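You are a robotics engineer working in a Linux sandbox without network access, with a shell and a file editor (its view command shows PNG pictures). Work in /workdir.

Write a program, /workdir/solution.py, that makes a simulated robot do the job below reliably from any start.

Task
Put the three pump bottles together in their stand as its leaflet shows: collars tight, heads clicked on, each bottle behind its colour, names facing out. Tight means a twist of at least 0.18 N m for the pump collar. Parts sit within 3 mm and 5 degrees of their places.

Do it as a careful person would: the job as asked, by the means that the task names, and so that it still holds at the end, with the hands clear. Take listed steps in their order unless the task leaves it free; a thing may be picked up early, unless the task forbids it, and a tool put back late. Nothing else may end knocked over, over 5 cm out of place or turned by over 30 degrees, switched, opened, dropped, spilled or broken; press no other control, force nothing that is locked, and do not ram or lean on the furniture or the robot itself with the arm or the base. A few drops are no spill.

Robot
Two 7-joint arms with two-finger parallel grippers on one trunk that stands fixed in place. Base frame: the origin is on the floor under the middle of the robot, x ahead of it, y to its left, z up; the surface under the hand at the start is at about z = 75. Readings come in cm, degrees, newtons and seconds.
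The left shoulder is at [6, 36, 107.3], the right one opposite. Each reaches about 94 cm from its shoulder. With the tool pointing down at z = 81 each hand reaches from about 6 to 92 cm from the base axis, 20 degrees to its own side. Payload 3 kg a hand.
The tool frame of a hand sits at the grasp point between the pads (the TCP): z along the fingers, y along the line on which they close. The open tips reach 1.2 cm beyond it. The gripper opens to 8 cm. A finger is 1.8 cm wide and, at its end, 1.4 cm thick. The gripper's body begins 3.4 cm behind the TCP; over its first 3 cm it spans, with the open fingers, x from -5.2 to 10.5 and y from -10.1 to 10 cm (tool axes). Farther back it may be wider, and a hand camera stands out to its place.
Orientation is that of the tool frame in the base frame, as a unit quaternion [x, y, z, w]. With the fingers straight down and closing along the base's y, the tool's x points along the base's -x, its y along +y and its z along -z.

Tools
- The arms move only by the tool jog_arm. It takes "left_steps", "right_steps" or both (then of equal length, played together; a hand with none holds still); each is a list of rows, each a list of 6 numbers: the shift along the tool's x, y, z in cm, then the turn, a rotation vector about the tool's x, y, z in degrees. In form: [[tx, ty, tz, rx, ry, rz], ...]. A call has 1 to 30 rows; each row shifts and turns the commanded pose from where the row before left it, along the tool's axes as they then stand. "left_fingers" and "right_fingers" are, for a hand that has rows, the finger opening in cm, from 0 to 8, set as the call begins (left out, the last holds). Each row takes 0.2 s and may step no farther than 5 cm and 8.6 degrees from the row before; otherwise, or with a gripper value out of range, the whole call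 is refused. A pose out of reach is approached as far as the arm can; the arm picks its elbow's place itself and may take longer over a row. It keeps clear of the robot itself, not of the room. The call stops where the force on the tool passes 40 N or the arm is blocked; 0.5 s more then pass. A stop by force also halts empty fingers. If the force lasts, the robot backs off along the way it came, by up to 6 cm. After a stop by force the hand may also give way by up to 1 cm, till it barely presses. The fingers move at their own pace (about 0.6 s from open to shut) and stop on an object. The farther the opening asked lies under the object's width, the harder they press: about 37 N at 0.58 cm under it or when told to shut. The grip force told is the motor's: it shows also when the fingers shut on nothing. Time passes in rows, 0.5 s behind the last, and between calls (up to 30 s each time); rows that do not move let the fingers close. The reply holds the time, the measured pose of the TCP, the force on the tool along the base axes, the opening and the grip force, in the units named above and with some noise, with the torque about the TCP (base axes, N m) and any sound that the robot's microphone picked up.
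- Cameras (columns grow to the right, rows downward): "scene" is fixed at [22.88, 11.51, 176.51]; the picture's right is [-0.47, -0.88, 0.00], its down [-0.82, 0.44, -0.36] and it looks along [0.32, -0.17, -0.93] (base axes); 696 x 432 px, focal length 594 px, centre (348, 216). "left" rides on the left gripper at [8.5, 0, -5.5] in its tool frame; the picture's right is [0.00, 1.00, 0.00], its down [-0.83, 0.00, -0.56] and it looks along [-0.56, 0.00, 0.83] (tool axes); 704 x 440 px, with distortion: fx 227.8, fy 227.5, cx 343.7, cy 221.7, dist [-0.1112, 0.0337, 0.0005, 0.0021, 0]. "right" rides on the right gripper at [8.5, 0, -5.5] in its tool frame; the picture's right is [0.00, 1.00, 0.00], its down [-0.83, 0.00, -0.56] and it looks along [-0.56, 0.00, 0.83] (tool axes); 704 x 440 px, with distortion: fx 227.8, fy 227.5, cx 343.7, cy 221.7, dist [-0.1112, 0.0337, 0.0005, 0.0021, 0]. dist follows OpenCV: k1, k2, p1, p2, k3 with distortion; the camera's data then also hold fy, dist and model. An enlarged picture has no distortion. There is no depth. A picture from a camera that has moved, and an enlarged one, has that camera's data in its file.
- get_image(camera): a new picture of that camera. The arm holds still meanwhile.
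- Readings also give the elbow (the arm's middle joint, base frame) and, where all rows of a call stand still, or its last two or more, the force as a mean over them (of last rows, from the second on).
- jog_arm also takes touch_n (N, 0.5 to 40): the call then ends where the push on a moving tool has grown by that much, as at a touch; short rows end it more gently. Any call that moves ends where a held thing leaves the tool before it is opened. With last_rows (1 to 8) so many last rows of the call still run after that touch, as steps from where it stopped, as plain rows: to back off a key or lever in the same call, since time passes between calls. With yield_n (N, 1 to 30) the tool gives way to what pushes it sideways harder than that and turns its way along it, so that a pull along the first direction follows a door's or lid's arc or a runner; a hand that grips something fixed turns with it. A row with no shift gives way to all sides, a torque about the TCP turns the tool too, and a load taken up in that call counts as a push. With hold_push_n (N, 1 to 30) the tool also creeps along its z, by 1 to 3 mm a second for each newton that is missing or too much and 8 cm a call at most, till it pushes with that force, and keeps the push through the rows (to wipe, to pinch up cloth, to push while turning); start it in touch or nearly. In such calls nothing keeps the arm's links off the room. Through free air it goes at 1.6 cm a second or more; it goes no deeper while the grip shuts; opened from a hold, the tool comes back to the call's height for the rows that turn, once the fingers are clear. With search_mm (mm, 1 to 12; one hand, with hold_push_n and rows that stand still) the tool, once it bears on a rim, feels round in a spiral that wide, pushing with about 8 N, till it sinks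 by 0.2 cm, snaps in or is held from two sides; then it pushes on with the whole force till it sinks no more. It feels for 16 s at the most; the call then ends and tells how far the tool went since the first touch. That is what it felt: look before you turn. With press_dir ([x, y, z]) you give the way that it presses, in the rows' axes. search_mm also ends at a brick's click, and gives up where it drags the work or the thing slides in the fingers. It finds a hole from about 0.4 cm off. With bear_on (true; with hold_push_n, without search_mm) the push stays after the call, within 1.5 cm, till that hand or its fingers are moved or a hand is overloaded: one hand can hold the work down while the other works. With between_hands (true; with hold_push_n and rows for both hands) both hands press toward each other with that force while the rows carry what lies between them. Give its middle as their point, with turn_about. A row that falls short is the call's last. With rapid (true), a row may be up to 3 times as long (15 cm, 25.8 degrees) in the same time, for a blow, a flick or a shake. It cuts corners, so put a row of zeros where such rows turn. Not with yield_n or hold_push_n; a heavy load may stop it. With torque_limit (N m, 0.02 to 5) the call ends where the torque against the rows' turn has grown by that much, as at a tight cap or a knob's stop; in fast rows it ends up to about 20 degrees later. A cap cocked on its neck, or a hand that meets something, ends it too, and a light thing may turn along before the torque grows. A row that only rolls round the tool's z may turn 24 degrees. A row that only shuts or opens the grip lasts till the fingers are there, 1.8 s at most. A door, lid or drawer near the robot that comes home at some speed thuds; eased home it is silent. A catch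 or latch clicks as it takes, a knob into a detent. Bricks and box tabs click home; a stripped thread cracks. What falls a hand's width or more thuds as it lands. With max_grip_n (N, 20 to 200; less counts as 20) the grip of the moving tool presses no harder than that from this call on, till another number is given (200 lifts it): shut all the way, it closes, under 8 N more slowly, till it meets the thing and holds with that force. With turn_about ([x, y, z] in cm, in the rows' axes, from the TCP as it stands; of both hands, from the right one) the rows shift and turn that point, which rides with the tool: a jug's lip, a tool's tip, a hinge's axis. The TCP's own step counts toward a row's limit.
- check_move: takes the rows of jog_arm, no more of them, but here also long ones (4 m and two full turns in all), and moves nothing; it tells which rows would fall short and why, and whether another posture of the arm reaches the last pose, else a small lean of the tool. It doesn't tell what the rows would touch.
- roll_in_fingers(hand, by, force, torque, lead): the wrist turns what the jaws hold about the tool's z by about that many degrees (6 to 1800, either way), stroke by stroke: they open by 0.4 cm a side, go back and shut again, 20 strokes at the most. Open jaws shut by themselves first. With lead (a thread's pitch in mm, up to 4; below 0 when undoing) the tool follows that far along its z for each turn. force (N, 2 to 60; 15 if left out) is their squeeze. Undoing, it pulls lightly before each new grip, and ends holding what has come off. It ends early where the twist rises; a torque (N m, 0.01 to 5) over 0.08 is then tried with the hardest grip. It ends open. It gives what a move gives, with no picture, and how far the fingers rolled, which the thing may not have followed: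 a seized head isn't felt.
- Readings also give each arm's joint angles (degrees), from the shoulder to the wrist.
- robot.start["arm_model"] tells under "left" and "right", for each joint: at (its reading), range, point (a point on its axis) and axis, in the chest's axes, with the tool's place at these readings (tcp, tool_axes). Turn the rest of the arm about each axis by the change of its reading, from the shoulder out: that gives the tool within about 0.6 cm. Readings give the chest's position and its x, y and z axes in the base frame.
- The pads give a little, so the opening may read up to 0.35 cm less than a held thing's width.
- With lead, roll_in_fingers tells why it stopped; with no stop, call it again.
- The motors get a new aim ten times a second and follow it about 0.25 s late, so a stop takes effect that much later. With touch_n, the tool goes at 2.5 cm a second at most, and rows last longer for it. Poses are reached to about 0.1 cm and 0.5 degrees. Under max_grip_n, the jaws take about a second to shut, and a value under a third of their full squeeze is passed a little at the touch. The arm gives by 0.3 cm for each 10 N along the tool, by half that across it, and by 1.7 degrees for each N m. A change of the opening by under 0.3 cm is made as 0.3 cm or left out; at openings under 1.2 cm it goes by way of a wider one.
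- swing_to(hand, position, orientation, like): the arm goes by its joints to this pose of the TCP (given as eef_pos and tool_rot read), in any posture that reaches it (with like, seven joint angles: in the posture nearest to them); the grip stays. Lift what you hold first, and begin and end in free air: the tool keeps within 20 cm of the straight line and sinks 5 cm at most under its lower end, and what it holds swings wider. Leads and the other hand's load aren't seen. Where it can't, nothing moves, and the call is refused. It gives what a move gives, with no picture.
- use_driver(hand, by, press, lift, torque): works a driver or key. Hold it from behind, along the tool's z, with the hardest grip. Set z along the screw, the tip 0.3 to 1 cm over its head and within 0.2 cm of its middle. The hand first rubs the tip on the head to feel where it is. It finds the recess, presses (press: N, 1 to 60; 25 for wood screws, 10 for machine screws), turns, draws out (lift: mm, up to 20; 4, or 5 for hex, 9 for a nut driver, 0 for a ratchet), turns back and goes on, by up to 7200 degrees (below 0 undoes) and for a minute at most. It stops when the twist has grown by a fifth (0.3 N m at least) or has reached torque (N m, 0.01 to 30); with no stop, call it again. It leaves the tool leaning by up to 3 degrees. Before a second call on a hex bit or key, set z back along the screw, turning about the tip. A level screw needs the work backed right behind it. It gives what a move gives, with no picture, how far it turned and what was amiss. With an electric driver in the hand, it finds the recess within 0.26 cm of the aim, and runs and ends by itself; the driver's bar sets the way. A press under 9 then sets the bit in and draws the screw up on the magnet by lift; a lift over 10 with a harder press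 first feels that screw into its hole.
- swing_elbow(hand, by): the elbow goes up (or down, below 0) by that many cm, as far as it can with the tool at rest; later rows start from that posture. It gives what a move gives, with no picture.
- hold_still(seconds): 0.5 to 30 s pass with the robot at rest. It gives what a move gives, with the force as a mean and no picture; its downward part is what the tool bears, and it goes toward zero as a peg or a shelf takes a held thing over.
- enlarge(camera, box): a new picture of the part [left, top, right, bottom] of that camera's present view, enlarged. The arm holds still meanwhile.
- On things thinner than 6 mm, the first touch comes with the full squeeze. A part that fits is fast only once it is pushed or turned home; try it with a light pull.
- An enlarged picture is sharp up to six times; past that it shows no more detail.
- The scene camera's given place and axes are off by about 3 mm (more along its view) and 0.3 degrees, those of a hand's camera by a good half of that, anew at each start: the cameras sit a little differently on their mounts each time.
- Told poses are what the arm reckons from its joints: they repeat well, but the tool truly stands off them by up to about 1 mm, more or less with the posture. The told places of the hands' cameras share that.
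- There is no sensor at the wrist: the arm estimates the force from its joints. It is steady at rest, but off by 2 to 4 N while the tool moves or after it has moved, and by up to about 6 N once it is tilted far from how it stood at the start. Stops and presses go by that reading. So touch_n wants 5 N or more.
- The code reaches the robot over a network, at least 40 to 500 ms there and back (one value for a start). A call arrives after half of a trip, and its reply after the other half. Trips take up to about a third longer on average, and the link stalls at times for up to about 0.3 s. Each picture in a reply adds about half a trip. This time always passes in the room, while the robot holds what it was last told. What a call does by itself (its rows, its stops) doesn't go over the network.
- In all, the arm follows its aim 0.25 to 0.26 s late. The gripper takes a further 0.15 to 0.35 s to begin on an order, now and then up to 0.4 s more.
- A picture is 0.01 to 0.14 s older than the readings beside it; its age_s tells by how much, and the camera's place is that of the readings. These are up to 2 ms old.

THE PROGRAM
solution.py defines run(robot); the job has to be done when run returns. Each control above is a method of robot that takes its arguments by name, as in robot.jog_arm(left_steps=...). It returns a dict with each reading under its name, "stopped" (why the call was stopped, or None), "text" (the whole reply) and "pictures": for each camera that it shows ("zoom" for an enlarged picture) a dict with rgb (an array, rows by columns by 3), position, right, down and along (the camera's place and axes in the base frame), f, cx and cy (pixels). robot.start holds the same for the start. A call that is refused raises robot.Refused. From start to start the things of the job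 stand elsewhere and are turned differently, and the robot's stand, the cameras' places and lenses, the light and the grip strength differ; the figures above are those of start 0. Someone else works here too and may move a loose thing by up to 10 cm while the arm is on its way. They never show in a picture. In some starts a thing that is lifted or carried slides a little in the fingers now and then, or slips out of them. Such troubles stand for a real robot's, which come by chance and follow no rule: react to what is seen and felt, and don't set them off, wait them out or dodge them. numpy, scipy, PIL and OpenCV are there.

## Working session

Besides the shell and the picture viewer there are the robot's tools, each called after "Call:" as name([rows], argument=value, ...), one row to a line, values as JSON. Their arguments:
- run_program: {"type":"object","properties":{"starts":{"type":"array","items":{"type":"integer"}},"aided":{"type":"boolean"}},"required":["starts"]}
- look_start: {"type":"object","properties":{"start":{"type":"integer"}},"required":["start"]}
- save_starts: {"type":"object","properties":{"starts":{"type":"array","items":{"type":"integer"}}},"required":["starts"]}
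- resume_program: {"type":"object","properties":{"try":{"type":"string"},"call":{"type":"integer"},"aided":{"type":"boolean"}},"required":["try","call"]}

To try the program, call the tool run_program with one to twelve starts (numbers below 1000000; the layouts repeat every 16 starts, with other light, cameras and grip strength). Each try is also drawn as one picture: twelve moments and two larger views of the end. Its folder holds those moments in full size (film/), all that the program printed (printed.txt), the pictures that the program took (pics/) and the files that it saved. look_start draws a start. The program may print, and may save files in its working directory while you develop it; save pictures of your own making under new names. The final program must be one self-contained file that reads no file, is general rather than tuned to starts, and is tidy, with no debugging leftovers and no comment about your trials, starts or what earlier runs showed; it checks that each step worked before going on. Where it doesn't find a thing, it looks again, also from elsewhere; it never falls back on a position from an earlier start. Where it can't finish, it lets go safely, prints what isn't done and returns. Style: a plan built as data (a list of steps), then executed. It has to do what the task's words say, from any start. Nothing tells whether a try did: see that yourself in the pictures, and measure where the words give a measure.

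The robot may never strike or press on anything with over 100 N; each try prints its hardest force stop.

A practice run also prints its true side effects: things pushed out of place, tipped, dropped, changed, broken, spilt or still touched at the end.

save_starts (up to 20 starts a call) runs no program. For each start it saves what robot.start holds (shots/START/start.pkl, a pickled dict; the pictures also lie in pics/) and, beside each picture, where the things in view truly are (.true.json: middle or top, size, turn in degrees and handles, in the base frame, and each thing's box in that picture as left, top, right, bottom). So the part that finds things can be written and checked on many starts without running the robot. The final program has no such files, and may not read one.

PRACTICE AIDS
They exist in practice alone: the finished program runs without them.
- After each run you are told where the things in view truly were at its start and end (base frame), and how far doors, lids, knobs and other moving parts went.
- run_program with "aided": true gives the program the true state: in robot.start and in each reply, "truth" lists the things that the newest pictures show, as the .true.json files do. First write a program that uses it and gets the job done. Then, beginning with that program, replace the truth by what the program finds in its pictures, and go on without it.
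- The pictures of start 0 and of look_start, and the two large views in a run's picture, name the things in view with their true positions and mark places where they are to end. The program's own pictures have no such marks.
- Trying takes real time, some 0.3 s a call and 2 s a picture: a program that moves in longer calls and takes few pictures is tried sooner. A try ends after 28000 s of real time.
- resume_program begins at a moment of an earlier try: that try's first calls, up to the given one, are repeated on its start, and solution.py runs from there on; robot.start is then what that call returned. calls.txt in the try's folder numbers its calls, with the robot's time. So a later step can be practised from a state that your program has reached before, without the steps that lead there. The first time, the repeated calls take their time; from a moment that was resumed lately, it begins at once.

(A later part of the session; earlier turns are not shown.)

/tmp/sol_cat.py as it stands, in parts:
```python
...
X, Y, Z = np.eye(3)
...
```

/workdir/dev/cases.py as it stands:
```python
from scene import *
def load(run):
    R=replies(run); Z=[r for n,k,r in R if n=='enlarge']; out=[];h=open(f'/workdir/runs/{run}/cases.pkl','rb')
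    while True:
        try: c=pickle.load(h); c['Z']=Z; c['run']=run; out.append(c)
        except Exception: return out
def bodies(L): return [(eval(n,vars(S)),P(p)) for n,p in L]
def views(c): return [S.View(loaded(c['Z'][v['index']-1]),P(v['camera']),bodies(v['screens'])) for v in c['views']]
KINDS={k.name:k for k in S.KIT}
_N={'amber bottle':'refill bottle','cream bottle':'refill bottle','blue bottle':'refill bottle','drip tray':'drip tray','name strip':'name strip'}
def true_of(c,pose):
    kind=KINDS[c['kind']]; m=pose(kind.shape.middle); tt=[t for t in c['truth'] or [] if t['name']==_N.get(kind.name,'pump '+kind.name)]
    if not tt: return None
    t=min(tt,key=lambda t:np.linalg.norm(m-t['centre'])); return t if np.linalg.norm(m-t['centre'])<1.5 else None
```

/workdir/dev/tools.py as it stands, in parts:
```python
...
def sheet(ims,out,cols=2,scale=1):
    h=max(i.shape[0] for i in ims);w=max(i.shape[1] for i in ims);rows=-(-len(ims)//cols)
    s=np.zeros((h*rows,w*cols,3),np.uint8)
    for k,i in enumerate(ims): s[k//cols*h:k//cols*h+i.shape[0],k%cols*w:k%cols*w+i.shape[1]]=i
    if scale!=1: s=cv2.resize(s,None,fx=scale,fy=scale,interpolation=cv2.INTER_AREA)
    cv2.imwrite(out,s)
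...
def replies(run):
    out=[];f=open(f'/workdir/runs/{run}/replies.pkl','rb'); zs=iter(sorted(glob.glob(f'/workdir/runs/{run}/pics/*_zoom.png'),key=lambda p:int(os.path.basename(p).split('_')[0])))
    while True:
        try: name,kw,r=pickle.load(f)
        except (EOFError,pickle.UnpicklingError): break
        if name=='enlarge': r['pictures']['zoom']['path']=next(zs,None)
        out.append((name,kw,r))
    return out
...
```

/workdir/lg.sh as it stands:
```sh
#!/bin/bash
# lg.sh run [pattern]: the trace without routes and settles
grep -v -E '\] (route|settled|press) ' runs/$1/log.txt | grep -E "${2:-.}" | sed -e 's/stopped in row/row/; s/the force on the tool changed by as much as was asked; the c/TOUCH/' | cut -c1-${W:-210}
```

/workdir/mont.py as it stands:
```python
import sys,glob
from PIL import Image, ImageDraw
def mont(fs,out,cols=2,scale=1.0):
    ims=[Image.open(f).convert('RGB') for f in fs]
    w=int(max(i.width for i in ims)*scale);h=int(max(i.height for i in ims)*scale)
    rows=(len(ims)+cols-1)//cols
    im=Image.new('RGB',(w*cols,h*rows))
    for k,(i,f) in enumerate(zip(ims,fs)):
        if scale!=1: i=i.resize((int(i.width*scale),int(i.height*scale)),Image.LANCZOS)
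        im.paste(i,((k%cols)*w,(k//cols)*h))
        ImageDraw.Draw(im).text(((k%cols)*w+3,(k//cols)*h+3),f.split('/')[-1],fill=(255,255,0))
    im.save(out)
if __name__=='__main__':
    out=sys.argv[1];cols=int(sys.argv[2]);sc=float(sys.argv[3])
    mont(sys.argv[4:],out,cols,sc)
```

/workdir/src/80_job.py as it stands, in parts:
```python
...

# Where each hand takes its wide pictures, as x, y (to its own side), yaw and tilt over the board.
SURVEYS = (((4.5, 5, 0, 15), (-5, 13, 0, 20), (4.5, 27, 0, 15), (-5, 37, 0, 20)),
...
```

```bash
cd /workdir && W=190 ./lg.sh 024_start70 | sed -n '/spring (left)/,$p' | head -60; echo; W=190 ./lg.sh 024_start76 | sed -n '/spring (middle)/,$p' | head -70
```

```text
[284 p60 408s] STEP put in the spring (left)
[287 p60 414s] transfer spring <[64.38 39.85 76.26] yaw 0.0 lean 0.0> left cost 0.00 open 2.84 height 2.60
[293 p62 421s] relocated spring <[64.48 39.8  76.19] yaw -0.0 lean 0.5> moved [ 0.1  -0.05 -0.08] [1. 1.] [vs truth [-0.04 -0.11 -0.01] yaw -9 tilt 0]
[299 p62 429s] gripped spring 1.16 [ 1.9  1.3 -1.8]
[309 p66 439s] hold spring kept [-0.07  0.    0.05] 1.05 slid [-0.12 -0.    0.07] 2.49 [0.91 0.95] [vs truth [-0.08 -0.07 -0.1 ] yaw -9 tilt 1]
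[309 p66 439s] relocated chamber <[73.67  8.22 77.93] yaw -0.0 lean 0.1> moved [ 0.02 -0.01 -0.04] [0.96 0.95] [vs truth [-0.03 -0.07 -0.07] yaw 0 tilt 0]
[312 p66 444s] inserted spring height 2.54 end 2.60 [ 2.4  1.2 -0.4] [vs truth [-0.04 -0.07 -0.03] yaw -9 tilt 0]
[320 p68 451s] relocated chamber <[73.61  8.22 77.98] yaw -0.0 lean 0.1> moved [-0.06  0.01  0.05] [0.98 0.97] [vs truth [-0.08 -0.17 -0.02] yaw 0 tilt 0]
[320 p68 451s] sunk 4.73 2.97
[320 p68 451s] CHECK put in the spring (left) <[0. 0. 0.] yaw 0.0 lean 0.0> spin 0.00
[320 p68 451s] STEP put in the spring (middle)
[321 p68 451s] transfer spring <[61.48 13.77 76.24] yaw 0.0 lean 0.0> left cost 0.00 open 2.84 height 2.60
[329 p70 461s] relocated spring <[61.53 13.72 76.24] yaw -0.0 lean 0.9> moved [ 0.05 -0.05 -0.  ] [0.94 0.97] [vs truth [-0.08 -0.06  0.04] yaw 30 tilt 0]
[333 p70 467s] gripped spring 1.18 [1.7 0.5 0. ]
[343 p74 476s] hold spring kept [-0.12 -0.02  0.13] 2.23 slid [-0.18 -0.02  0.15] 4.53 [0.97 0.98] [vs truth [-0.07 -0.14 -0.03] yaw 89 tilt 1]
[343 p74 476s] relocated chamber <[73.47  0.98 78.02] yaw -0.0 lean 0.3> moved [ 0.    0.05 -0.  ] [0.9  0.91] [vs truth [-0.1  -0.04  0.02] yaw 0 tilt 0]
[349 p74 485s] inserted spring height 2.56 end 2.60 [ 1.2 -0.1  0.7] [vs truth [-0.02 -0.14 -0.11] yaw 89 tilt 1]
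[357 p76 492s] relocated chamber <[73.49  0.96 77.99] yaw -0.0 lean 0.2> moved [ 0.02 -0.03 -0.03] [0.91 0.93] [vs truth [-0.09 -0.06 -0.01] yaw -1 tilt 0]
[357 p76 492s] sunk 4.59 4.96
[357 p76 492s] TROUBLE put in the spring (middle) the spring is not seen in its place
[357 p76 492s] STEP put in the spring (middle)
[364 p78 499s] relocated chamber <[73.49  0.91 78.  ] yaw -0.0 lean 0.2> moved [ 0.   -0.04  0.01] [0.91 0.92] [vs truth [-0.09 -0.08  0.  ] yaw -1 tilt 0]
[364 p78 499s] sunk 4.62 4.68
[382 p86 520s] found spring [(0.13, [45.5, 27.1, 75.5], 60), (0.13, [45.5, 11.2, 75.6], 60)]
[399 p94 562s] found spring [(0.15, [45.5, 27.4, 75.6], 60), (0.14, [45.6, -59.2, 75.6], 90)]
[400 p94 562s] transfer spring <[52.37  0.11 76.29] yaw 0.0 lean 0.0> left cost 0.00 open 2.84 height 2.60
[406 p96 580s] relocated spring <[52.29  0.19 76.27] yaw 0.0 lean 0.5> moved [-0.08  0.08 -0.02] [0.9  0.95] [vs truth [-0.12 -0.11  0.07] yaw -85 tilt 0]
[413 p96 590s] gripped spring 1.15 [1.2 0.4 0.2]
[423 p100 599s] hold spring kept [-0.18  0.01  0.04] 2.71 slid [-0.22  0.01  0.03] 5.29 [0.98 0.97] [vs truth [-0.17 -0.13  0.06] yaw -86 tilt 1]
[423 p100 599s] relocated chamber <[73.41  0.97 78.02] yaw 0.1 lean 0.1> moved [-0.1   0.26 -0.22] [0.66 0.66] [vs truth [-0.2  -0.03  0.02] yaw -1 tilt 0]
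[429 p100 608s] stop left row 6 (left hand): TOUCH [73.43  0.93 92.43] for [73.36  0.98 92.06] [2.1 1.2 0.5]
[429 p100 608s] inserted spring height 2.97 end 2.60 [2.1 1.2 0.5] [vs truth [-0.14 -0.16 -0.01] yaw -86 tilt 3]
[438 p104 615s] hold spring kept [ 0.03 -0.01 -0.01] 0.70 slid [ 0.27  0.   -0.98] 2.78 [0.45 0.76] [vs truth [-0.29 -0.06  1.27] yaw -90 tilt 2]
[438 p104 615s] relocated chamber <[72.79  0.92 78.11] yaw 0.1 lean 0.2> moved [-0.62 -0.05  0.1 ] [0.45 0.31] 
[438 p104 615s] relocated chamber <[72.91  0.96 77.93] yaw 0.1 lean 0.3> moved [-0.5  -0.01 -0.09] [0.43 0.3 ] 
[438 p104 615s] TROUBLE put in the spring (middle) the chamber is not where it was
[438 p104 615s] STEP put in the chamber (middle)
[439 p104 619s] stop left row 6 (left hand): the held thing left the tool; the commanded pose is now the  [60.48  0.54 88.99] for [52.37  0.18 84.1 ] [ 2.2  1.1 -0.5]
[457 p112 642s] found drip tray [(0.64, [62.5, -5.7, 76.3], 0), (0.35, [44.7, 45.0, 75.1], 0)]
[457 p112 642s] found spring [(0.14, [45.4, 20.8, 75.3], 31), (0.13, [45.5, -10.9, 75.5], 90), (0.13, [45.6, 13.9, 75.7], 90)]
[474 p120 685s] found spring [(0.14, [45.5, 20.8, 75.3], 31), (0.14, [45.5, 27.1, 75.5], 61), (0.13, [45.6, 32.8, 75.7], 90)]
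[481 p122 705s] relocated cream bottle <[73.39  1.08 77.07] yaw 0.7 lean 0.4> moved [ 0.16  0.4  -0.35] [0.68 0.7 ] [vs truth [0.05 0.04 0.07] yaw 1 tilt 0]
[481 p122 705s] relocated chamber <[73.24  1.03 77.98] yaw 0.4 lean 0.2> moved [-0.08  0.02 -0.09] [0.84 0.84] [vs truth [-0.13  0.02 -0.02] yaw -2 tilt 0]
[481 p122 705s] CHECK put in the chamber (middle) <[-0.08  0.02 -0.09] yaw 0.0 lean 0.2> spin 0.00
[481 p122 705s] STEP put in the spring (middle)
[481 p122 705s] TROUBLE put in the spring (middle) no spring was found
[481 p122 705s] STEP put in the spring (middle)
[516 p138 762s] found spring [(0.17, [45.5, 25.9, 75.7], 90), (0.15, [45.5, 27.0, 75.8], 90), (0.15, [45.5, 29.6, 75.7], 90)]
[516 p138 762s] TROUBLE put in the spring (middle) no spring was found
[516 p138 762s] STEP put in the spring (middle)
[550 p154 828s] found spring [(0.18, [45.5, 14.5, 75.7], 90), (0.17, [45.6, 29.9, 75.7], 90), (0.16, [45.6, 25.9, 75.8], 90)]
[550 p154 828s] TROUBLE put in the spring (middle) no spring was found
[550 p154 828s] STEP put in the spring (middle)
[584 p170 894s] found spring [(0.15, [45.6, 26.1, 75.8], 90), (0.14, [45.5, 31.1, 75.6], 90), (0.14, [45.5, 11.6, 75.6], 89)]
[584 p170 894s] TROUBLE put in the spring (middle) no spring was found
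[584 p170 894s] STEP put in the spring (middle)
[618 p186 958s] found spring [(0.14, [45.6, 28.4, 75.9], 90), (0.14, [45.6, -0.6, 75.7], 61), (0.14, [45.6, -10.4, 75.8], 90)]
[618 p186 958s] TROUBLE put in the spring (middle) no spring was found
[618 p186 958s] STEP put in the spring (middle)
[652 p202 1022s] found spring [(0.16, [45.5, 29.8, 75.6], 60), (0.14, [45.6, 23.1, 75.9], 90), (0.14, [45.6, 23.8, 75.6], 62)]

[352 p79 496s] STEP put in the spring (middle)
[353 p79 496s] check_move right right hand would fall short: row 6, 7, 8, 9, 10, 11 (row 6: the arm would meet the other arm; short by 3.7 cm and 22.0 degrees; another posture of the arm rea
[354 p79 496s] check_move right right hand would fall short: row 6, 7, 8, 9, 10, 11 (row 6: the arm would meet the other arm; short by 3.7 cm and 22.0 degrees; another posture of the arm rea
[355 p79 496s] transfer spring <[34.04 11.16 75.73] yaw 166.7 lean 91.7> right cost 2.10 open 2.84 height 1.80
[357 p79 504s] short right [28.91 12.2  95.61] for [24.99 13.3  95.51] 19.89 [ 44.1  16.8  34.2 119.5 -50.5  73.2 -41.6]
[357 p79 504s] TROUBLE put in the spring (middle) the right arm fell short
[357 p79 504s] STEP put in the spring (middle)
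[376 p87 530s] transfer spring <[34.18 11.14 75.79] yaw 167.3 lean 92.1> right cost 1.60 open 2.84 height 2.10
[383 p89 543s] relocated spring <[34.33 11.13 75.87] yaw 168.3 lean 94.0> moved [ 0.15 -0.02  0.08] [0.82 0.86] [vs truth [-0.03 -0.07  0.17] yaw 168 tilt 90]
[388 p89 550s] gripped spring 1.15 [1.5 1.4 0.4]
[398 p93 562s] hold spring kept [-0.05 -0.    0.09] 0.17 slid [-0.43  0.01  0.4 ] 6.01 [0.76 0.77] [vs truth [-0.06 -0.19 -0.05] yaw 2 tilt 4]
[398 p93 562s] relocated chamber <[58.67 -4.12 77.86] yaw 0.0 lean 0.2> moved [ 0.14  0.04 -0.26] [0.96 0.95] [vs truth [-0.03 -0.1  -0.14] yaw 0 tilt 0]
[403 p93 569s] stop right row 3 (right hand): the force on the tool changed by as much as was asked; the  [58.39 -5.02 93.62] for [58.41 -5.03 91.69] [ 2.   1.5 -1.1]
[403 p93 569s] inserted spring height 4.02 end 2.10 [ 2.   1.5 -1.1] [vs truth [-0.05 -0.18 -0.02] yaw 2 tilt 4]
[412 p97 576s] hold spring kept [ 0.04 -0.04  0.02] 0.94 slid [ 0.07 -0.04 -0.1 ] 8.72 [0.7  0.76] [vs truth [ 0.23  0.6  -0.32] yaw -11 tilt 41]
[412 p97 576s] relocated chamber <[58.63 -4.09 77.93] yaw 0.0 lean 0.1> moved [-0.03  0.02  0.07] [0.94 0.71] [vs truth [ 0.03 -0.08 -0.07] yaw -8 tilt 0]
[416 p97 583s] stop right row 7 (right hand): the force on the tool changed by as much as was asked; the  [58.34 -5.09 92.23] for [58.37 -5.02 91.79] [2.1 0.9 0.2]
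[416 p97 583s] inserted spring height 2.54 end 2.10 [2.1 0.9 0.2] [vs truth [ 0.18  0.66 -0.33] yaw -10 tilt 41]
[425 p101 590s] hold spring kept [ 0.01 -0.02 -0.01] 0.46 slid [-0.19 -0.05  0.1 ] 9.23 [0.82 0.87] [vs truth [ 0.23  0.61 -0.3 ] yaw -11 tilt 41]
[425 p101 590s] relocated chamber <[58.67 -4.09 77.89] yaw 0.0 lean 0.1> moved [ 0.03 -0.   -0.04] [0.93 0.94] [vs truth [-0.02 -0.08 -0.11] yaw -7 tilt 0]
[432 p101 601s] stop right row 7 (right hand): the force on the tool changed by as much as was asked; the  [58.68 -5.1  92.24] for [58.62 -5.03 91.74] [1.6 1.  0.5]
[432 p101 601s] inserted spring height 2.60 end 2.10 [1.6 1.  0.5] [vs truth [ 0.25  0.67 -0.3 ] yaw -11 tilt 40]
[441 p105 608s] hold spring kept [ 0.01  0.   -0.01] 0.53 slid [-0.03  0.02  0.03] 0.43 [0.83 0.84] [vs truth [ 0.23  0.62 -0.33] yaw -10 tilt 41]
[441 p105 608s] relocated chamber <[58.71 -4.1  77.87] yaw 0.0 lean 0.1> moved [ 0.04 -0.   -0.02] [0.94 0.94] [vs truth [ 0.01 -0.09 -0.13] yaw -14 tilt 0]
[445 p105 616s] stop right row 7 (right hand): the force on the tool changed by as much as was asked; the  [58.29 -5.14 92.12] for [58.3  -5.06 91.71] [-0.1  0.8 -0.9]
[445 p105 616s] inserted spring height 2.51 end 2.10 [-0.1  0.8 -0.9] [vs truth [ 0.23  0.64 -0.32] yaw -10 tilt 40]
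[454 p109 623s] hold spring kept [ 0.02 -0.   -0.  ] 0.48 slid [0.01 0.01 0.  ] 0.52 [0.84 0.84] [vs truth [ 0.18  0.59 -0.34] yaw -13 tilt 40]
[454 p109 623s] relocated chamber <[58.72 -4.1  77.87] yaw 0.0 lean 0.1> moved [0.01 0.   0.01] [0.93 0.94] [vs truth [ 0.03 -0.09 -0.13] yaw -15 tilt 0]
[461 p109 633s] stop right row 7 (right hand): the force on the tool changed by as much as was asked; the  [58.47 -5.05 92.34] for [58.51 -4.92 91.71] [ 1.8  2.3 -0.5]
[461 p109 633s] inserted spring height 2.72 end 2.10 [ 1.8  2.3 -0.5] [vs truth [ 0.19  0.64 -0.3 ] yaw -12 tilt 40]
[470 p113 640s] hold spring kept [0.01 0.   0.01] 0.45 slid [-0.01  0.    0.02] 0.62 [0.84 0.86] [vs truth [ 0.16  0.59 -0.28] yaw -13 tilt 40]
[470 p113 640s] relocated chamber <[58.72 -4.09 77.88] yaw 0.0 lean 0.1> moved [0.   0.01 0.01] [0.93 0.94] [vs truth [ 0.03 -0.08 -0.12] yaw -15 tilt 0]
[476 p113 650s] inserted spring height 2.32 end 2.10 [ 1.  -1.   3.1] [vs truth [ 0.18  0.58 -0.3 ] yaw -14 tilt 39]
[486 p115 661s] relocated chamber <[58.6  -4.12 77.89] yaw 0.0 lean 0.1> moved [-0.12 -0.04  0.01] [0.83 0.88] [vs truth [-0.08 -0.12 -0.11] yaw -23 tilt 0]
[486 p115 661s] sunk 4.84 3.91
[486 p115 661s] CHECK put in the spring (middle) <[ 0. -0.  0.] yaw 75.0 lean 0.0> spin 0.00
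[486 p115 661s] STEP put in the spring (right)
[487 p115 661s] transfer spring <[44.29  5.97 76.23] yaw 0.0 lean 0.0> right cost 0.00 open 2.84 height 2.60
[495 p117 670s] relocated spring <[44.33  5.9  76.12] yaw 0.0 lean 0.4> moved [ 0.04 -0.07 -0.11] [0.99 0.99] [vs truth [-0.08 -0.1  -0.08] yaw 179 tilt 0]
[503 p117 681s] gripped spring 1.18 [ 3.1  1.9 -0.9]
[513 p121 690s] hold spring kept [-0.15 -0.02 -0.06] 1.77 slid [-0.13 -0.01 -0.16] 5.56 [0.94 0.95] [vs truth [-0.09 -0.14 -0.09] yaw 179 tilt 0]
[513 p121 690s] relocated chamber <[ 58.35 -11.64  77.94] yaw 0.0 lean 0.1> moved [-0.04  0.04 -0.23] [0.74 0.77] [vs truth [-0.23 -0.13 -0.06] yaw 0 tilt 0]
[520 p121 701s] inserted spring height 2.61 end 2.60 [ 1.4  0.5 -0.9] [vs truth [ 0.   -0.05 -0.05] yaw 179 tilt 2]
[528 p123 708s] relocated chamber <[ 58.43 -11.63  77.94] yaw 0.0 lean 0.3> moved [0.07 0.01 0.  ] [0.88 0.91] [vs truth [-0.14 -0.12 -0.06] yaw 0 tilt 0]
[528 p123 708s] sunk 4.86 3.39
[528 p123 708s] CHECK put in the spring (right) <[0. 0. 0.] yaw 0.0 lean 0.0> spin 0.00
[528 p123 708s] STEP put in the piston (left)
[531 p123 714s] transfer piston <[34.99 23.86 76.3 ] yaw 0.0 lean 0.0> left cost 0.50 open 2.40 height 0.00
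[537 p125 720s] relocated piston <[35.03 23.88 76.18] yaw -0.0 lean 0.2> moved [ 0.04  0.03 -0.12] [0.98 0.94] [vs truth [-0.06 -0.01 -0.02] yaw 66 tilt 0]
[543 p125 728s] gripped piston 0.70 [0.2 0.9 2.4]
[553 p129 738s] hold piston kept [ 0.01  0.   -0.06] 0.21 slid [ 0.07  0.   -0.15] 0.69 [0.94 0.94] [vs truth [-0.09  0.04  0.03] yaw 66 tilt 0]
[553 p129 738s] relocated chamber <[58.51  3.47 78.  ] yaw 0.0 lean 0.2> moved [ 0.09  0.18 -0.12] [0.95 0.97] [vs truth [-0.08  0.06 -0.  ] yaw -1 tilt 0]
[573 p129 765s] inserted piston height -0.07 force 15.70 [vs truth [-0.06  0.01  0.03] yaw 66 tilt 0]
[582 p131 774s] relocated chamber <[58.5   3.45 77.97] yaw 0.0 lean 0.3> moved [-0.   -0.02 -0.03] [0.92 0.94] [vs truth [-0.06  0.04 -0.03] yaw -1 tilt 0]
[582 p131 774s] relocated piston <[58.47  3.37 89.43] yaw 0.0 lean 0.4> moved [-0.11 -0.06  0.06] [0.97 0.95] [vs truth [-0.12 -0.02  0.03] yaw 66 tilt 0]
[582 p131 774s] CHECK put in the piston (left) <[-0.11 -0.06  0.06] yaw -0.0 lean 0.4> spin 0.00
[582 p131 774s] STEP put in the piston (middle)
[585 p131 780s] transfer piston <[41.39 23.6  76.25] yaw 0.0 lean 0.0> right cost 0.00 open 2.40 height 0.00
[591 p133 790s] relocated piston <[41.5  23.5  76.13] yaw 0.0 lean 0.1> moved [ 0.11 -0.09 -0.12] [0.92 0.95] [vs truth [ 0.   -0.09 -0.07] yaw 15 tilt 0]
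[599 p133 801s] gripped piston 0.73 [ 0.9  1.1 -0.6]
[610 p137 812s] hold piston kept [-0.06 -0.04 -0.03] 1.07 slid [-0.14 -0.04  0.03] 1.44 [0.91 0.9 ] [vs truth [-0.08 -0.08 -0.02] yaw 15 tilt 0]
[610 p137 812s] relocated chamber <[58.55 -4.11 77.9 ] yaw 0.0 lean 0.3> moved [-0.05  0.01  0.01] [0.86 0.9 ] [vs truth [-0.12 -0.1  -0.1 ] yaw -23 tilt 0]
[633 p137 843s] inserted piston height -0.43 force 12.50 [vs truth [-0.01 -0.14 -0.03] yaw 15 tilt 1]
[642 p139 852s] relocated chamber <[58.59 -4.13 77.87] yaw 0.0 lean 0.3> moved [ 0.04 -0.02 -0.03] [0.81 0.87] [vs truth [-0.07 -0.12 -0.13] yaw -23 tilt 0]
[642 p139 852s] relocated piston <[58.6  -4.12 88.86] yaw 0.0 lean 0.6> moved [-0.06 -0.01 -0.42] [0.89 0.93] [vs truth [-0.08 -0.14 -0.04] yaw 15 tilt 1]
[642 p139 852s] CHECK put in the piston (middle) <[-0.06 -0.01 -0.42] yaw 0.0 lean 0.6> spin 0.00
[642 p139 852s] TROUBLE put in the piston (middle) the piston does not sit in its place
[642 p139 852s] STEP put in the piston (middle)
[662 p147 881s] transfer piston <[45.77 -0.78 76.27] yaw 0.0 lean 0.0> right cost 0.00 open 2.40 height 0.00
[669 p149 892s] relocated piston <[45.83 -0.92 76.16] yaw 0.0 lean 0.2> moved [ 0.06 -0.14 -0.1 ] [0.94 0.93] [vs truth [-0.08 -0.11 -0.04] yaw 222 tilt 0]
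```

```bash
cd /workdir && grep -h sunk runs/02[24]*/log.txt | awk '{printf "%.2f/%.2f ", $5-$6, $6}'; echo; for r in runs/024*; do echo $r; grep -E "sunk|inserted spring|transfer spring" $r/log.txt | cut -c1-150; done
```

```text
1.89/2.80 1.62/3.03 2.51/2.27 2.14/2.59 2.10/2.69 2.07/2.54 1.66/3.15 1.40/3.51 2.15/2.86 2.11/2.47 1.80/2.94 2.01/2.77 1.98/2.62 1.57/3.25 2.21/2.80 2.21/2.71 2.79/2.19 1.91/2.83 2.11/2.86 1.70/3.36 1.76/2.97 -0.37/4.96 -0.06/4.68 1.53/2.95 1.34/3.44 2.19/2.82 1.78/2.95 1.91/2.97 1.72/3.23 1.83/2.94 0.93/3.91 1.47/3.39 1.77/3.03 1.75/3.18 1.95/2.90 
runs/024_start65
[280 p60 369s] transfer spring <[62.64 18.39 76.18] yaw 0.0 lean 0.0> left cost 0.00 open 2.84 height 1.60
[310 p66 401s] inserted spring height 2.32 end 1.60 [-0.7 -0.1 -0.4] [vs truth [ 0.05  0.08 -0.17] yaw 23 tilt 2]
[326 p70 416s] inserted spring height 3.99 end 1.60 [-0.3  0.5  1.1] [vs truth [ 0.04  0.01 -0.21] yaw 42 tilt 4]
[341 p74 431s] inserted spring height 2.26 end 1.60 [0.  1.6 0.6] [vs truth [ 0.03  0.03 -0.19] yaw 41 tilt 4]
[356 p78 445s] inserted spring height 4.04 end 1.60 [-0.4 -0.4 -0.4] [vs truth [ 0.04  0.07 -0.2 ] yaw 39 tilt 6]
[369 p82 456s] inserted spring height 3.99 end 1.60 [-0.9  0.4  0.2] [vs truth [ 0.05  0.   -0.15] yaw 38 tilt 7]
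[385 p86 470s] inserted spring height 3.93 end 1.60 [-0.3  0.4  1.3] [vs truth [-0.02  0.05 -0.15] yaw 37 tilt 6]
[417 p95 509s] transfer spring <[62.47 18.31 76.11] yaw 0.0 lean 0.0> left cost 0.00 open 2.84 height 1.60
[467 p113 574s] transfer spring <[62.47 14.17 76.18] yaw 0.0 lean 0.0> left cost 0.00 open 2.84 height 1.60
[496 p119 612s] inserted spring height 2.38 end 1.60 [-0.3 -0.6  0.4] [vs truth [-0.06 -0.01 -0.06] yaw 92 tilt 2]
[508 p123 623s] inserted spring height 2.35 end 1.60 [-0.3  1.   1.8] [vs truth [-0.07 -0.   -0.09] yaw 92 tilt 2]
[524 p127 639s] inserted spring height 2.65 end 1.60 [-0.5 -0.3  0.5] [vs truth [ 0.02  0.04 -0.09] yaw 91 tilt 3]
[578 p149 739s] transfer spring <[54.21 10.9  76.24] yaw 0.0 lean 0.0> left cost 0.00 open 2.84 height 2.40
[627 p167 804s] transfer spring <[54.31 17.09 76.29] yaw 0.0 lean 0.0> left cost 0.00 open 2.84 height 2.40
[669 p185 873s] transfer spring <[54.36 11.67 76.28] yaw 0.0 lean 0.0> left cost 0.00 open 2.84 height 2.40
[720 p203 952s] transfer spring <[54.56 14.47 76.25] yaw 0.0 lean 0.0> left cost 0.00 open 2.84 height 2.40
[772 p221 1036s] transfer spring <[54.68  9.84 76.28] yaw 0.0 lean 0.0> left cost 0.00 open 2.84 height 2.40
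runs/024_start70
[287 p60 414s] transfer spring <[64.38 39.85 76.26] yaw 0.0 lean 0.0> left cost 0.00 open 2.84 height 2.60
[312 p66 444s] inserted spring height 2.54 end 2.60 [ 2.4  1.2 -0.4] [vs truth [-0.04 -0.07 -0.03] yaw -9 tilt 0]
[320 p68 451s] sunk 4.73 2.97
[321 p68 451s] transfer spring <[61.48 13.77 76.24] yaw 0.0 lean 0.0> left cost 0.00 open 2.84 height 2.60
[349 p74 485s] inserted spring height 2.56 end 2.60 [ 1.2 -0.1  0.7] [vs truth [-0.02 -0.14 -0.11] yaw 89 tilt 1]
[357 p76 492s] sunk 4.59 4.96
[364 p78 499s] sunk 4.62 4.68
[400 p94 562s] transfer spring <[52.37  0.11 76.29] yaw 0.0 lean 0.0> left cost 0.00 open 2.84 height 2.60
[429 p100 608s] inserted spring height 2.97 end 2.60 [2.1 1.2 0.5] [vs truth [-0.14 -0.16 -0.01] yaw -86 tilt 3]
runs/024_start72
[299 p63 433s] transfer spring <[63.92 27.82 76.4 ] yaw 0.0 lean 0.0> left cost 0.00 open 2.84 height 2.40
[329 p69 470s] inserted spring height 2.41 end 2.40 [0.4 0.4 1.1] [vs truth [-0.08 -0.05 -0.1 ] yaw 132 tilt 5]
[337 p71 477s] sunk 4.48 2.95
[340 p71 483s] transfer spring <[45.46 -5.49 76.39] yaw 0.0 lean 0.0> right cost 0.00 open 2.84 height 1.50
[370 p77 522s] inserted spring height 2.39 end 1.50 [-0.2  0.2 -1.5] [vs truth [-0.1  -0.09  0.06] yaw 127 tilt 1]
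[382 p81 535s] inserted spring height 3.88 end 1.50 [ 0.1  0.5 -1.7] [vs truth [-0.03 -0.1  -0.12] yaw 127 tilt 7]
[394 p85 549s] inserted spring height 2.37 end 1.50 [ 0.7 -0.5 -1.2] [vs truth [-0.03 -0.12 -0.05] yaw 127 tilt 5]
[410 p89 566s] inserted spring height 3.96 end 1.50 [-0.7  0.6 -0.8] [vs truth [-0.07 -0.06 -0.09] yaw 127 tilt 6]
[423 p93 581s] inserted spring height 4.18 end 1.50 [ 0.3  0.6 -0.6] [vs truth [-0.08 -0.08 -0.09] yaw 127 tilt 5]
[439 p97 598s] inserted spring height 3.96 end 1.50 [-0.5  0.9  0.5] [vs truth [-0.11 -0.11 -0.09] yaw 127 tilt 5]
[468 p106 640s] transfer spring <[45.38 -5.37 76.28] yaw 0.0 lean 0.0> right cost 0.00 open 2.84 height 2.60
[496 p112 675s] inserted spring height 3.94 end 2.60 [ 1.4  0.2 -1.5] [vs truth [ 0.02 -0.09 -0.08] yaw 127 tilt 4]
[510 p116 690s] inserted spring height 2.55 end 2.60 [ 1.   1.2 -0.5] [vs truth [ 0.04 -0.09 -0.07] yaw 127 tilt 3]
[518 p118 697s] sunk 4.78 3.44
[519 p118 697s] transfer spring <[ 52.07 -12.59  76.37] yaw 0.0 lean 0.0> right cost 0.00 open 2.84 height 2.50
[550 p124 735s] inserted spring height 2.52 end 2.50 [ 0.9 -0.1 -0.8] [vs truth [-0.08 -0.08 -0.05] yaw -81 tilt 5]
[558 p126 742s] sunk 5.01 2.82
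runs/024_start73
[277 p64 351s] transfer spring <[46.46 27.23 75.19] yaw -93.5 lean 31.1> left cost 0.50 open 2.84 height 2.50
[308 p70 384s] inserted spring height 2.52 end 2.50 [ 0.4  0.8 -0.1] [vs truth [-0.01 -0.05 -0.14] yaw 133 tilt 1]
[318 p72 392s] sunk 4.73 2.95
[321 p72 398s] transfer spring <[46.53 14.43 76.21] yaw 0.0 lean 0.0> right cost 0.00 open 2.84 height 2.50
[349 p78 431s] inserted spring height 2.44 end 2.50 [0.5 0.4 0.2] [vs truth [ 0.04 -0.03 -0.08] yaw -45 tilt 0]
[357 p80 437s] sunk 4.88 2.97
[358 p80 437s] transfer spring <[60.54 11.78 76.18] yaw 0.0 lean 0.0> right cost 0.00 open 2.84 height 2.50
[385 p86 466s] inserted spring height 2.55 end 2.50 [0.9 0.6 0.2] [vs truth [ 0.08  0.02 -0.14] yaw 99 tilt 0]
[393 p88 472s] sunk 4.95 3.23
runs/024_start76
[312 p71 449s] transfer spring <[42.42 20.01 76.2 ] yaw 0.0 lean 0.0> right cost 0.00 open 2.84 height 2.60
[344 p77 488s] inserted spring height 2.60 end 2.60 [0.7 2.4 0.2] [vs truth [ 0.08 -0.08 -0.11] yaw -4 tilt 2]
[352 p79 496s] sunk 4.77 2.94
[355 p79 496s] transfer spring <[34.04 11.16 75.73] yaw 166.7 lean 91.7> right cost 2.10 open 2.84 height 1.80
[376 p87 530s] transfer spring <[34.18 11.14 75.79] yaw 167.3 lean 92.1> right cost 1.60 open 2.84 height 2.10
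[403 p93 569s] inserted spring height 4.02 end 2.10 [ 2.   1.5 -1.1] [vs truth [-0.05 -0.18 -0.02] yaw 2 tilt 4]
[416 p97 583s] inserted spring height 2.54 end 2.10 [2.1 0.9 0.2] [vs truth [ 0.18  0.66 -0.33] yaw -10 tilt 41]
[432 p101 601s] inserted spring height 2.60 end 2.10 [1.6 1.  0.5] [vs truth [ 0.25  0.67 -0.3 ] yaw -11 tilt 40]
[445 p105 616s] inserted spring height 2.51 end 2.10 [-0.1  0.8 -0.9] [vs truth [ 0.23  0.64 -0.32] yaw -10 tilt 40]
[461 p109 633s] inserted spring height 2.72 end 2.10 [ 1.8  2.3 -0.5] [vs truth [ 0.19  0.64 -0.3 ] yaw -12 tilt 40]
[476 p113 650s] inserted spring height 2.32 end 2.10 [ 1.  -1.   3.1] [vs truth [ 0.18  0.58 -0.3 ] yaw -14 tilt 39]
[486 p115 661s] sunk 4.84 3.91
[487 p115 661s] transfer spring <[44.29  5.97 76.23] yaw 0.0 lean 0.0> right cost 0.00 open 2.84 height 2.60
[520 p121 701s] inserted spring height 2.61 end 2.60 [ 1.4  0.5 -0.9] [vs truth [ 0.   -0.05 -0.05] yaw 179 tilt 2]
[528 p123 708s] sunk 4.86 3.39
runs/024_start79
[271 p60 356s] transfer spring <[50.25 17.   76.23] yaw 0.0 lean 0.0> left cost 0.00 open 2.84 height 2.60
[298 p66 385s] inserted spring height 2.61 end 2.60 [0.5 0.7 0.6] [vs truth [ 0.06 -0.01 -0.14] yaw 267 tilt 2]
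[306 p68 391s] sunk 4.80 3.03
[307 p68 391s] transfer spring <[47.36 14.35 76.22] yaw 0.0 lean 0.0> left cost 0.00 open 2.84 height 2.60
[342 p74 431s] inserted spring height 2.62 end 2.60 [-1.7 -0.2  2.9] [vs truth [-0.11 -0.07  0.  ] yaw 2 tilt 2]
[350 p76 437s] sunk 4.93 3.18
[353 p76 443s] transfer spring <[42.29 10.48 76.23] yaw 0.0 lean 0.0> right cost 0.00 open 2.84 height 2.50
[384 p82 478s] inserted spring height 2.55 end 2.50 [ 0.3 -0.3 -0.5] [vs truth [-0.04 -0.07 -0.09] yaw 50 tilt 1]
[392 p84 484s] sunk 4.85 2.90
```

```bash
cd /workdir && cat > /tmp/a.py <<'E'
from cases import *
ims=[]
for run,ps in (('024_start70',(67,68,75,76,77,78)),('024_start76',(114,115,122,123))):
    R=replies(run); Z=[r for n,k,r in R if n=='enlarge']
    for p in ps:
        im=cv2.imread(Z[p-1]['pictures']['zoom']['path']); im=cv2.resize(im,(480,300)); cv2.putText(im,f'{run[-2:]} p{p}',(5,20),0,0.6,(0,0,255),2); ims.append(im)
sheet(ims,'v/a.png',cols=4)
E
./py /tmp/a.py
```

```text
(no output)
```

View /workdir/v/a.png

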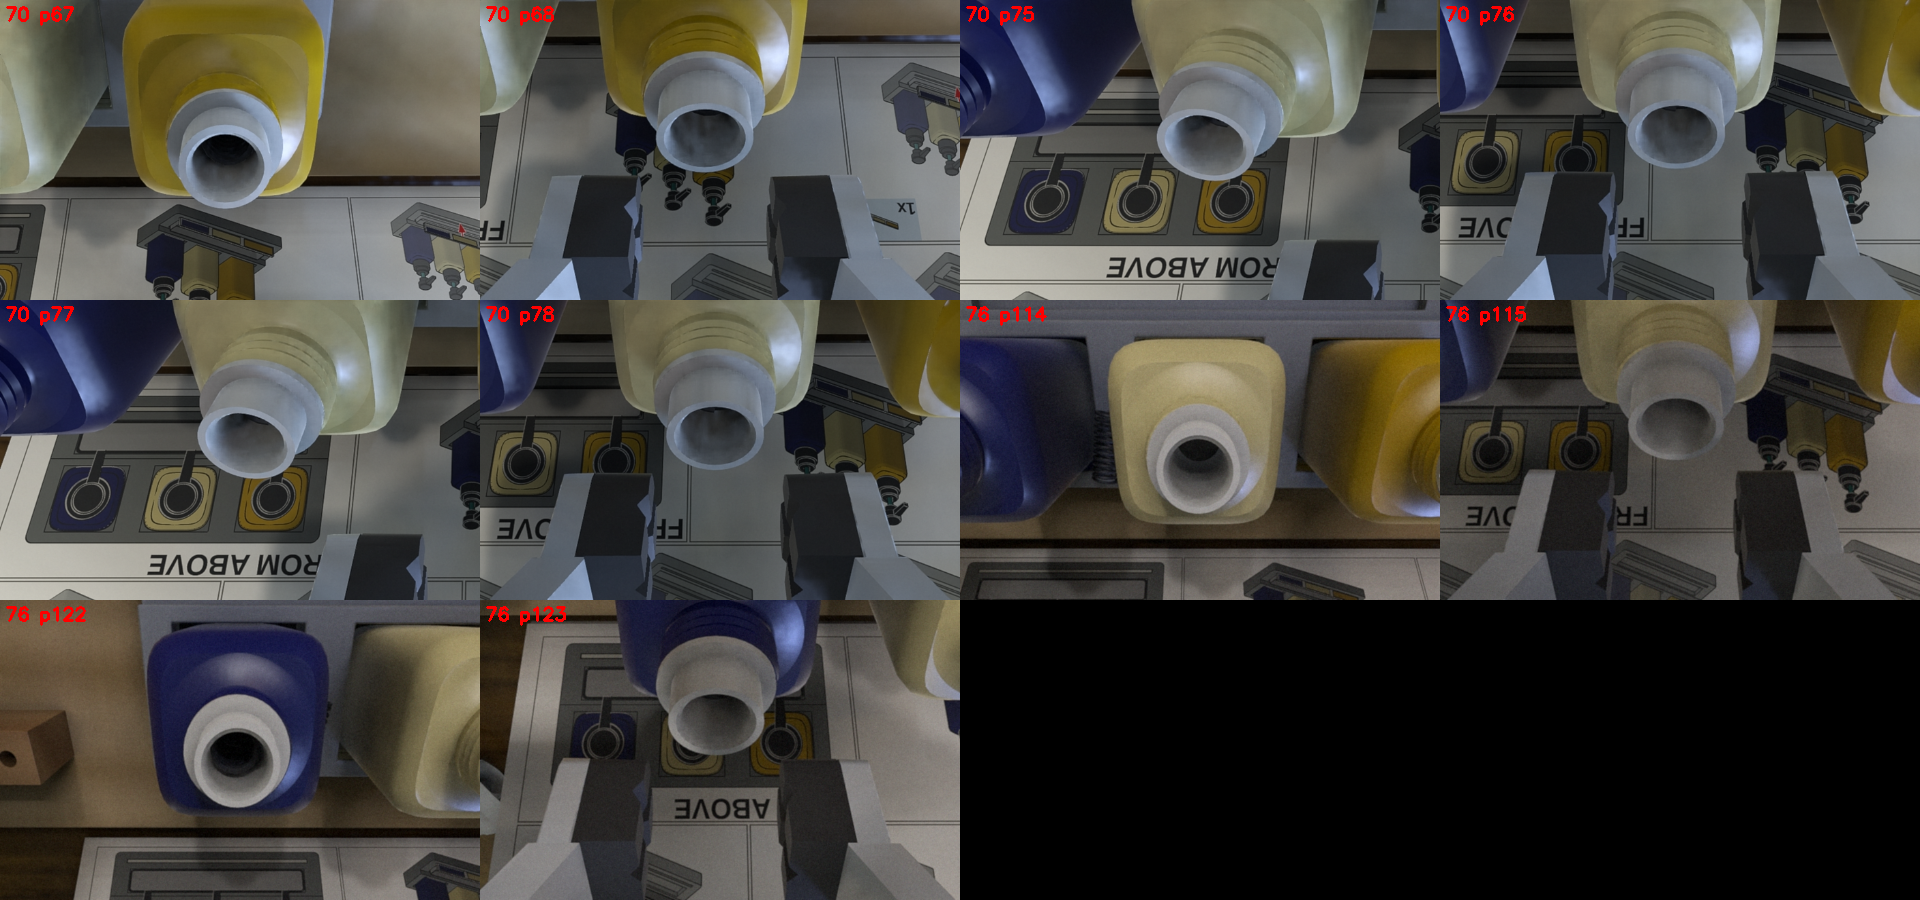

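```bash
cd /workdir && ls runs/024_start76 | grep -E "spring" | head -20 && python3 mont.py v/a.png 1 1.0 runs/024_start76/k0*_p93_held_spring.jpg runs/024_start76/k0*_p97_held_spring.jpg runs/024_start76/k0*_p101_held_spring.jpg && python3 dev/calls.py 024_start76 398 418 spring
```

```text
k001_p22_spring.jpg
k002_p23_held_spring.jpg
k033_p73_spring.jpg
k034_p77_held_spring.jpg
k037_p89_spring.jpg
k038_p93_held_spring.jpg
k040_p97_held_spring.jpg
k042_p101_held_spring.jpg
k044_p105_held_spring.jpg
k046_p109_held_spring.jpg
k048_p113_held_spring.jpg
k051_p117_spring.jpg
k052_p121_held_spring.jpg
399 564s jog_ r 2   [58.32 -5.04 95.39] ax [0.14 0.48] F [ 0.5  1.1 -1.3] w 1.15   spring [58.6, -3.9, 93.6] y-88 t4
400 566s jog_ r 3   [58.28 -5.1  94.17] ax [0.14 0.48] F [ 1.1  2.1 -1.3] w 1.15   spring [58.6, -4.0, 92.4] y-88 t4
401 567s jog_ r 2   [58.37 -5.04 94.16] ax [0.13 0.48] F [ 1.   1.8 -1.5] w 1.15   
402 568s jog_ r 2   [58.39 -5.04 94.04] ax [0.13 0.48] F [ 1.2  1.5 -1.3] w 1.15   
403 569s jog_ r 7 T [58.39 -5.02 93.62] ax [0.13 0.48] F [ 2.   1.5 -1.1] w 1.15 STOP  spring [58.7, -3.9, 91.8] y-88 t4
404 571s jog_ r 4   [58.36 -5.05 96.77] ax [0.13 0.48] F [ 1.6  1.9 -1.9] w 1.15   spring [58.6, -3.9, 95.0] y-87 t4
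405 572s jog_ r 3   [59.98  0.65 98.32] ax [0.13 0.48] F [ 0.4 -0.6 -1.3] w 1.12   spring [60.0, 1.0, 96.8] y-100 t41
406 573s jog_ r 1   [59.94  0.72 98.29] ax [0.13 0.48] F [ 0.9 -0.1 -1.9] w 1.12   
409 575s jog_ r 3   [58.44 -5.05 96.73] ax [0.13 0.48] F [ 2.7  3.2 -0.2] w 1.12   spring [58.5, -4.8, 95.2] y-101 t41
410 576s jog_ r 1   [58.45 -5.03 96.75] ax [0.13 0.48] F [ 2.6  3.1 -0.2] w 1.12   
413 578s jog_ r 2   [58.38 -4.97 95.39] ax [0.12 0.49] F [ 1.   2.6 -0.9] w 1.12   spring [58.4, -4.7, 93.9] y-100 t41
414 580s jog_ r 3   [58.41 -5.   94.19] ax [0.12 0.49] F [ 0.9  1.8 -0.5] w 1.12   spring [58.4, -4.7, 92.7] y-100 t41
415 581s jog_ r 2   [58.42 -5.   94.2 ] ax [0.11 0.49] F [ 0.9  1.  -1.3] w 1.12   
416 583s jog_ r 7 T [58.34 -5.09 92.23] ax [0.11 0.49] F [2.1 0.9 0.2] w 1.12 STOP  spring [58.4, -4.8, 90.7] y-100 t41
417 585s jog_ r 6   [58.39 -5.03 96.88] ax [0.11 0.49] F [ 2.4  2.5 -2.8] w 1.12   spring [58.4, -4.7, 95.4] y-100 t41
418 586s jog_ r 3   [59.99  0.83 98.41] ax [0.12 0.49] F [ 1.3  2.  -1.2] w 1.12   spring [60.0, 1.1, 96.9] y-101 t41
```

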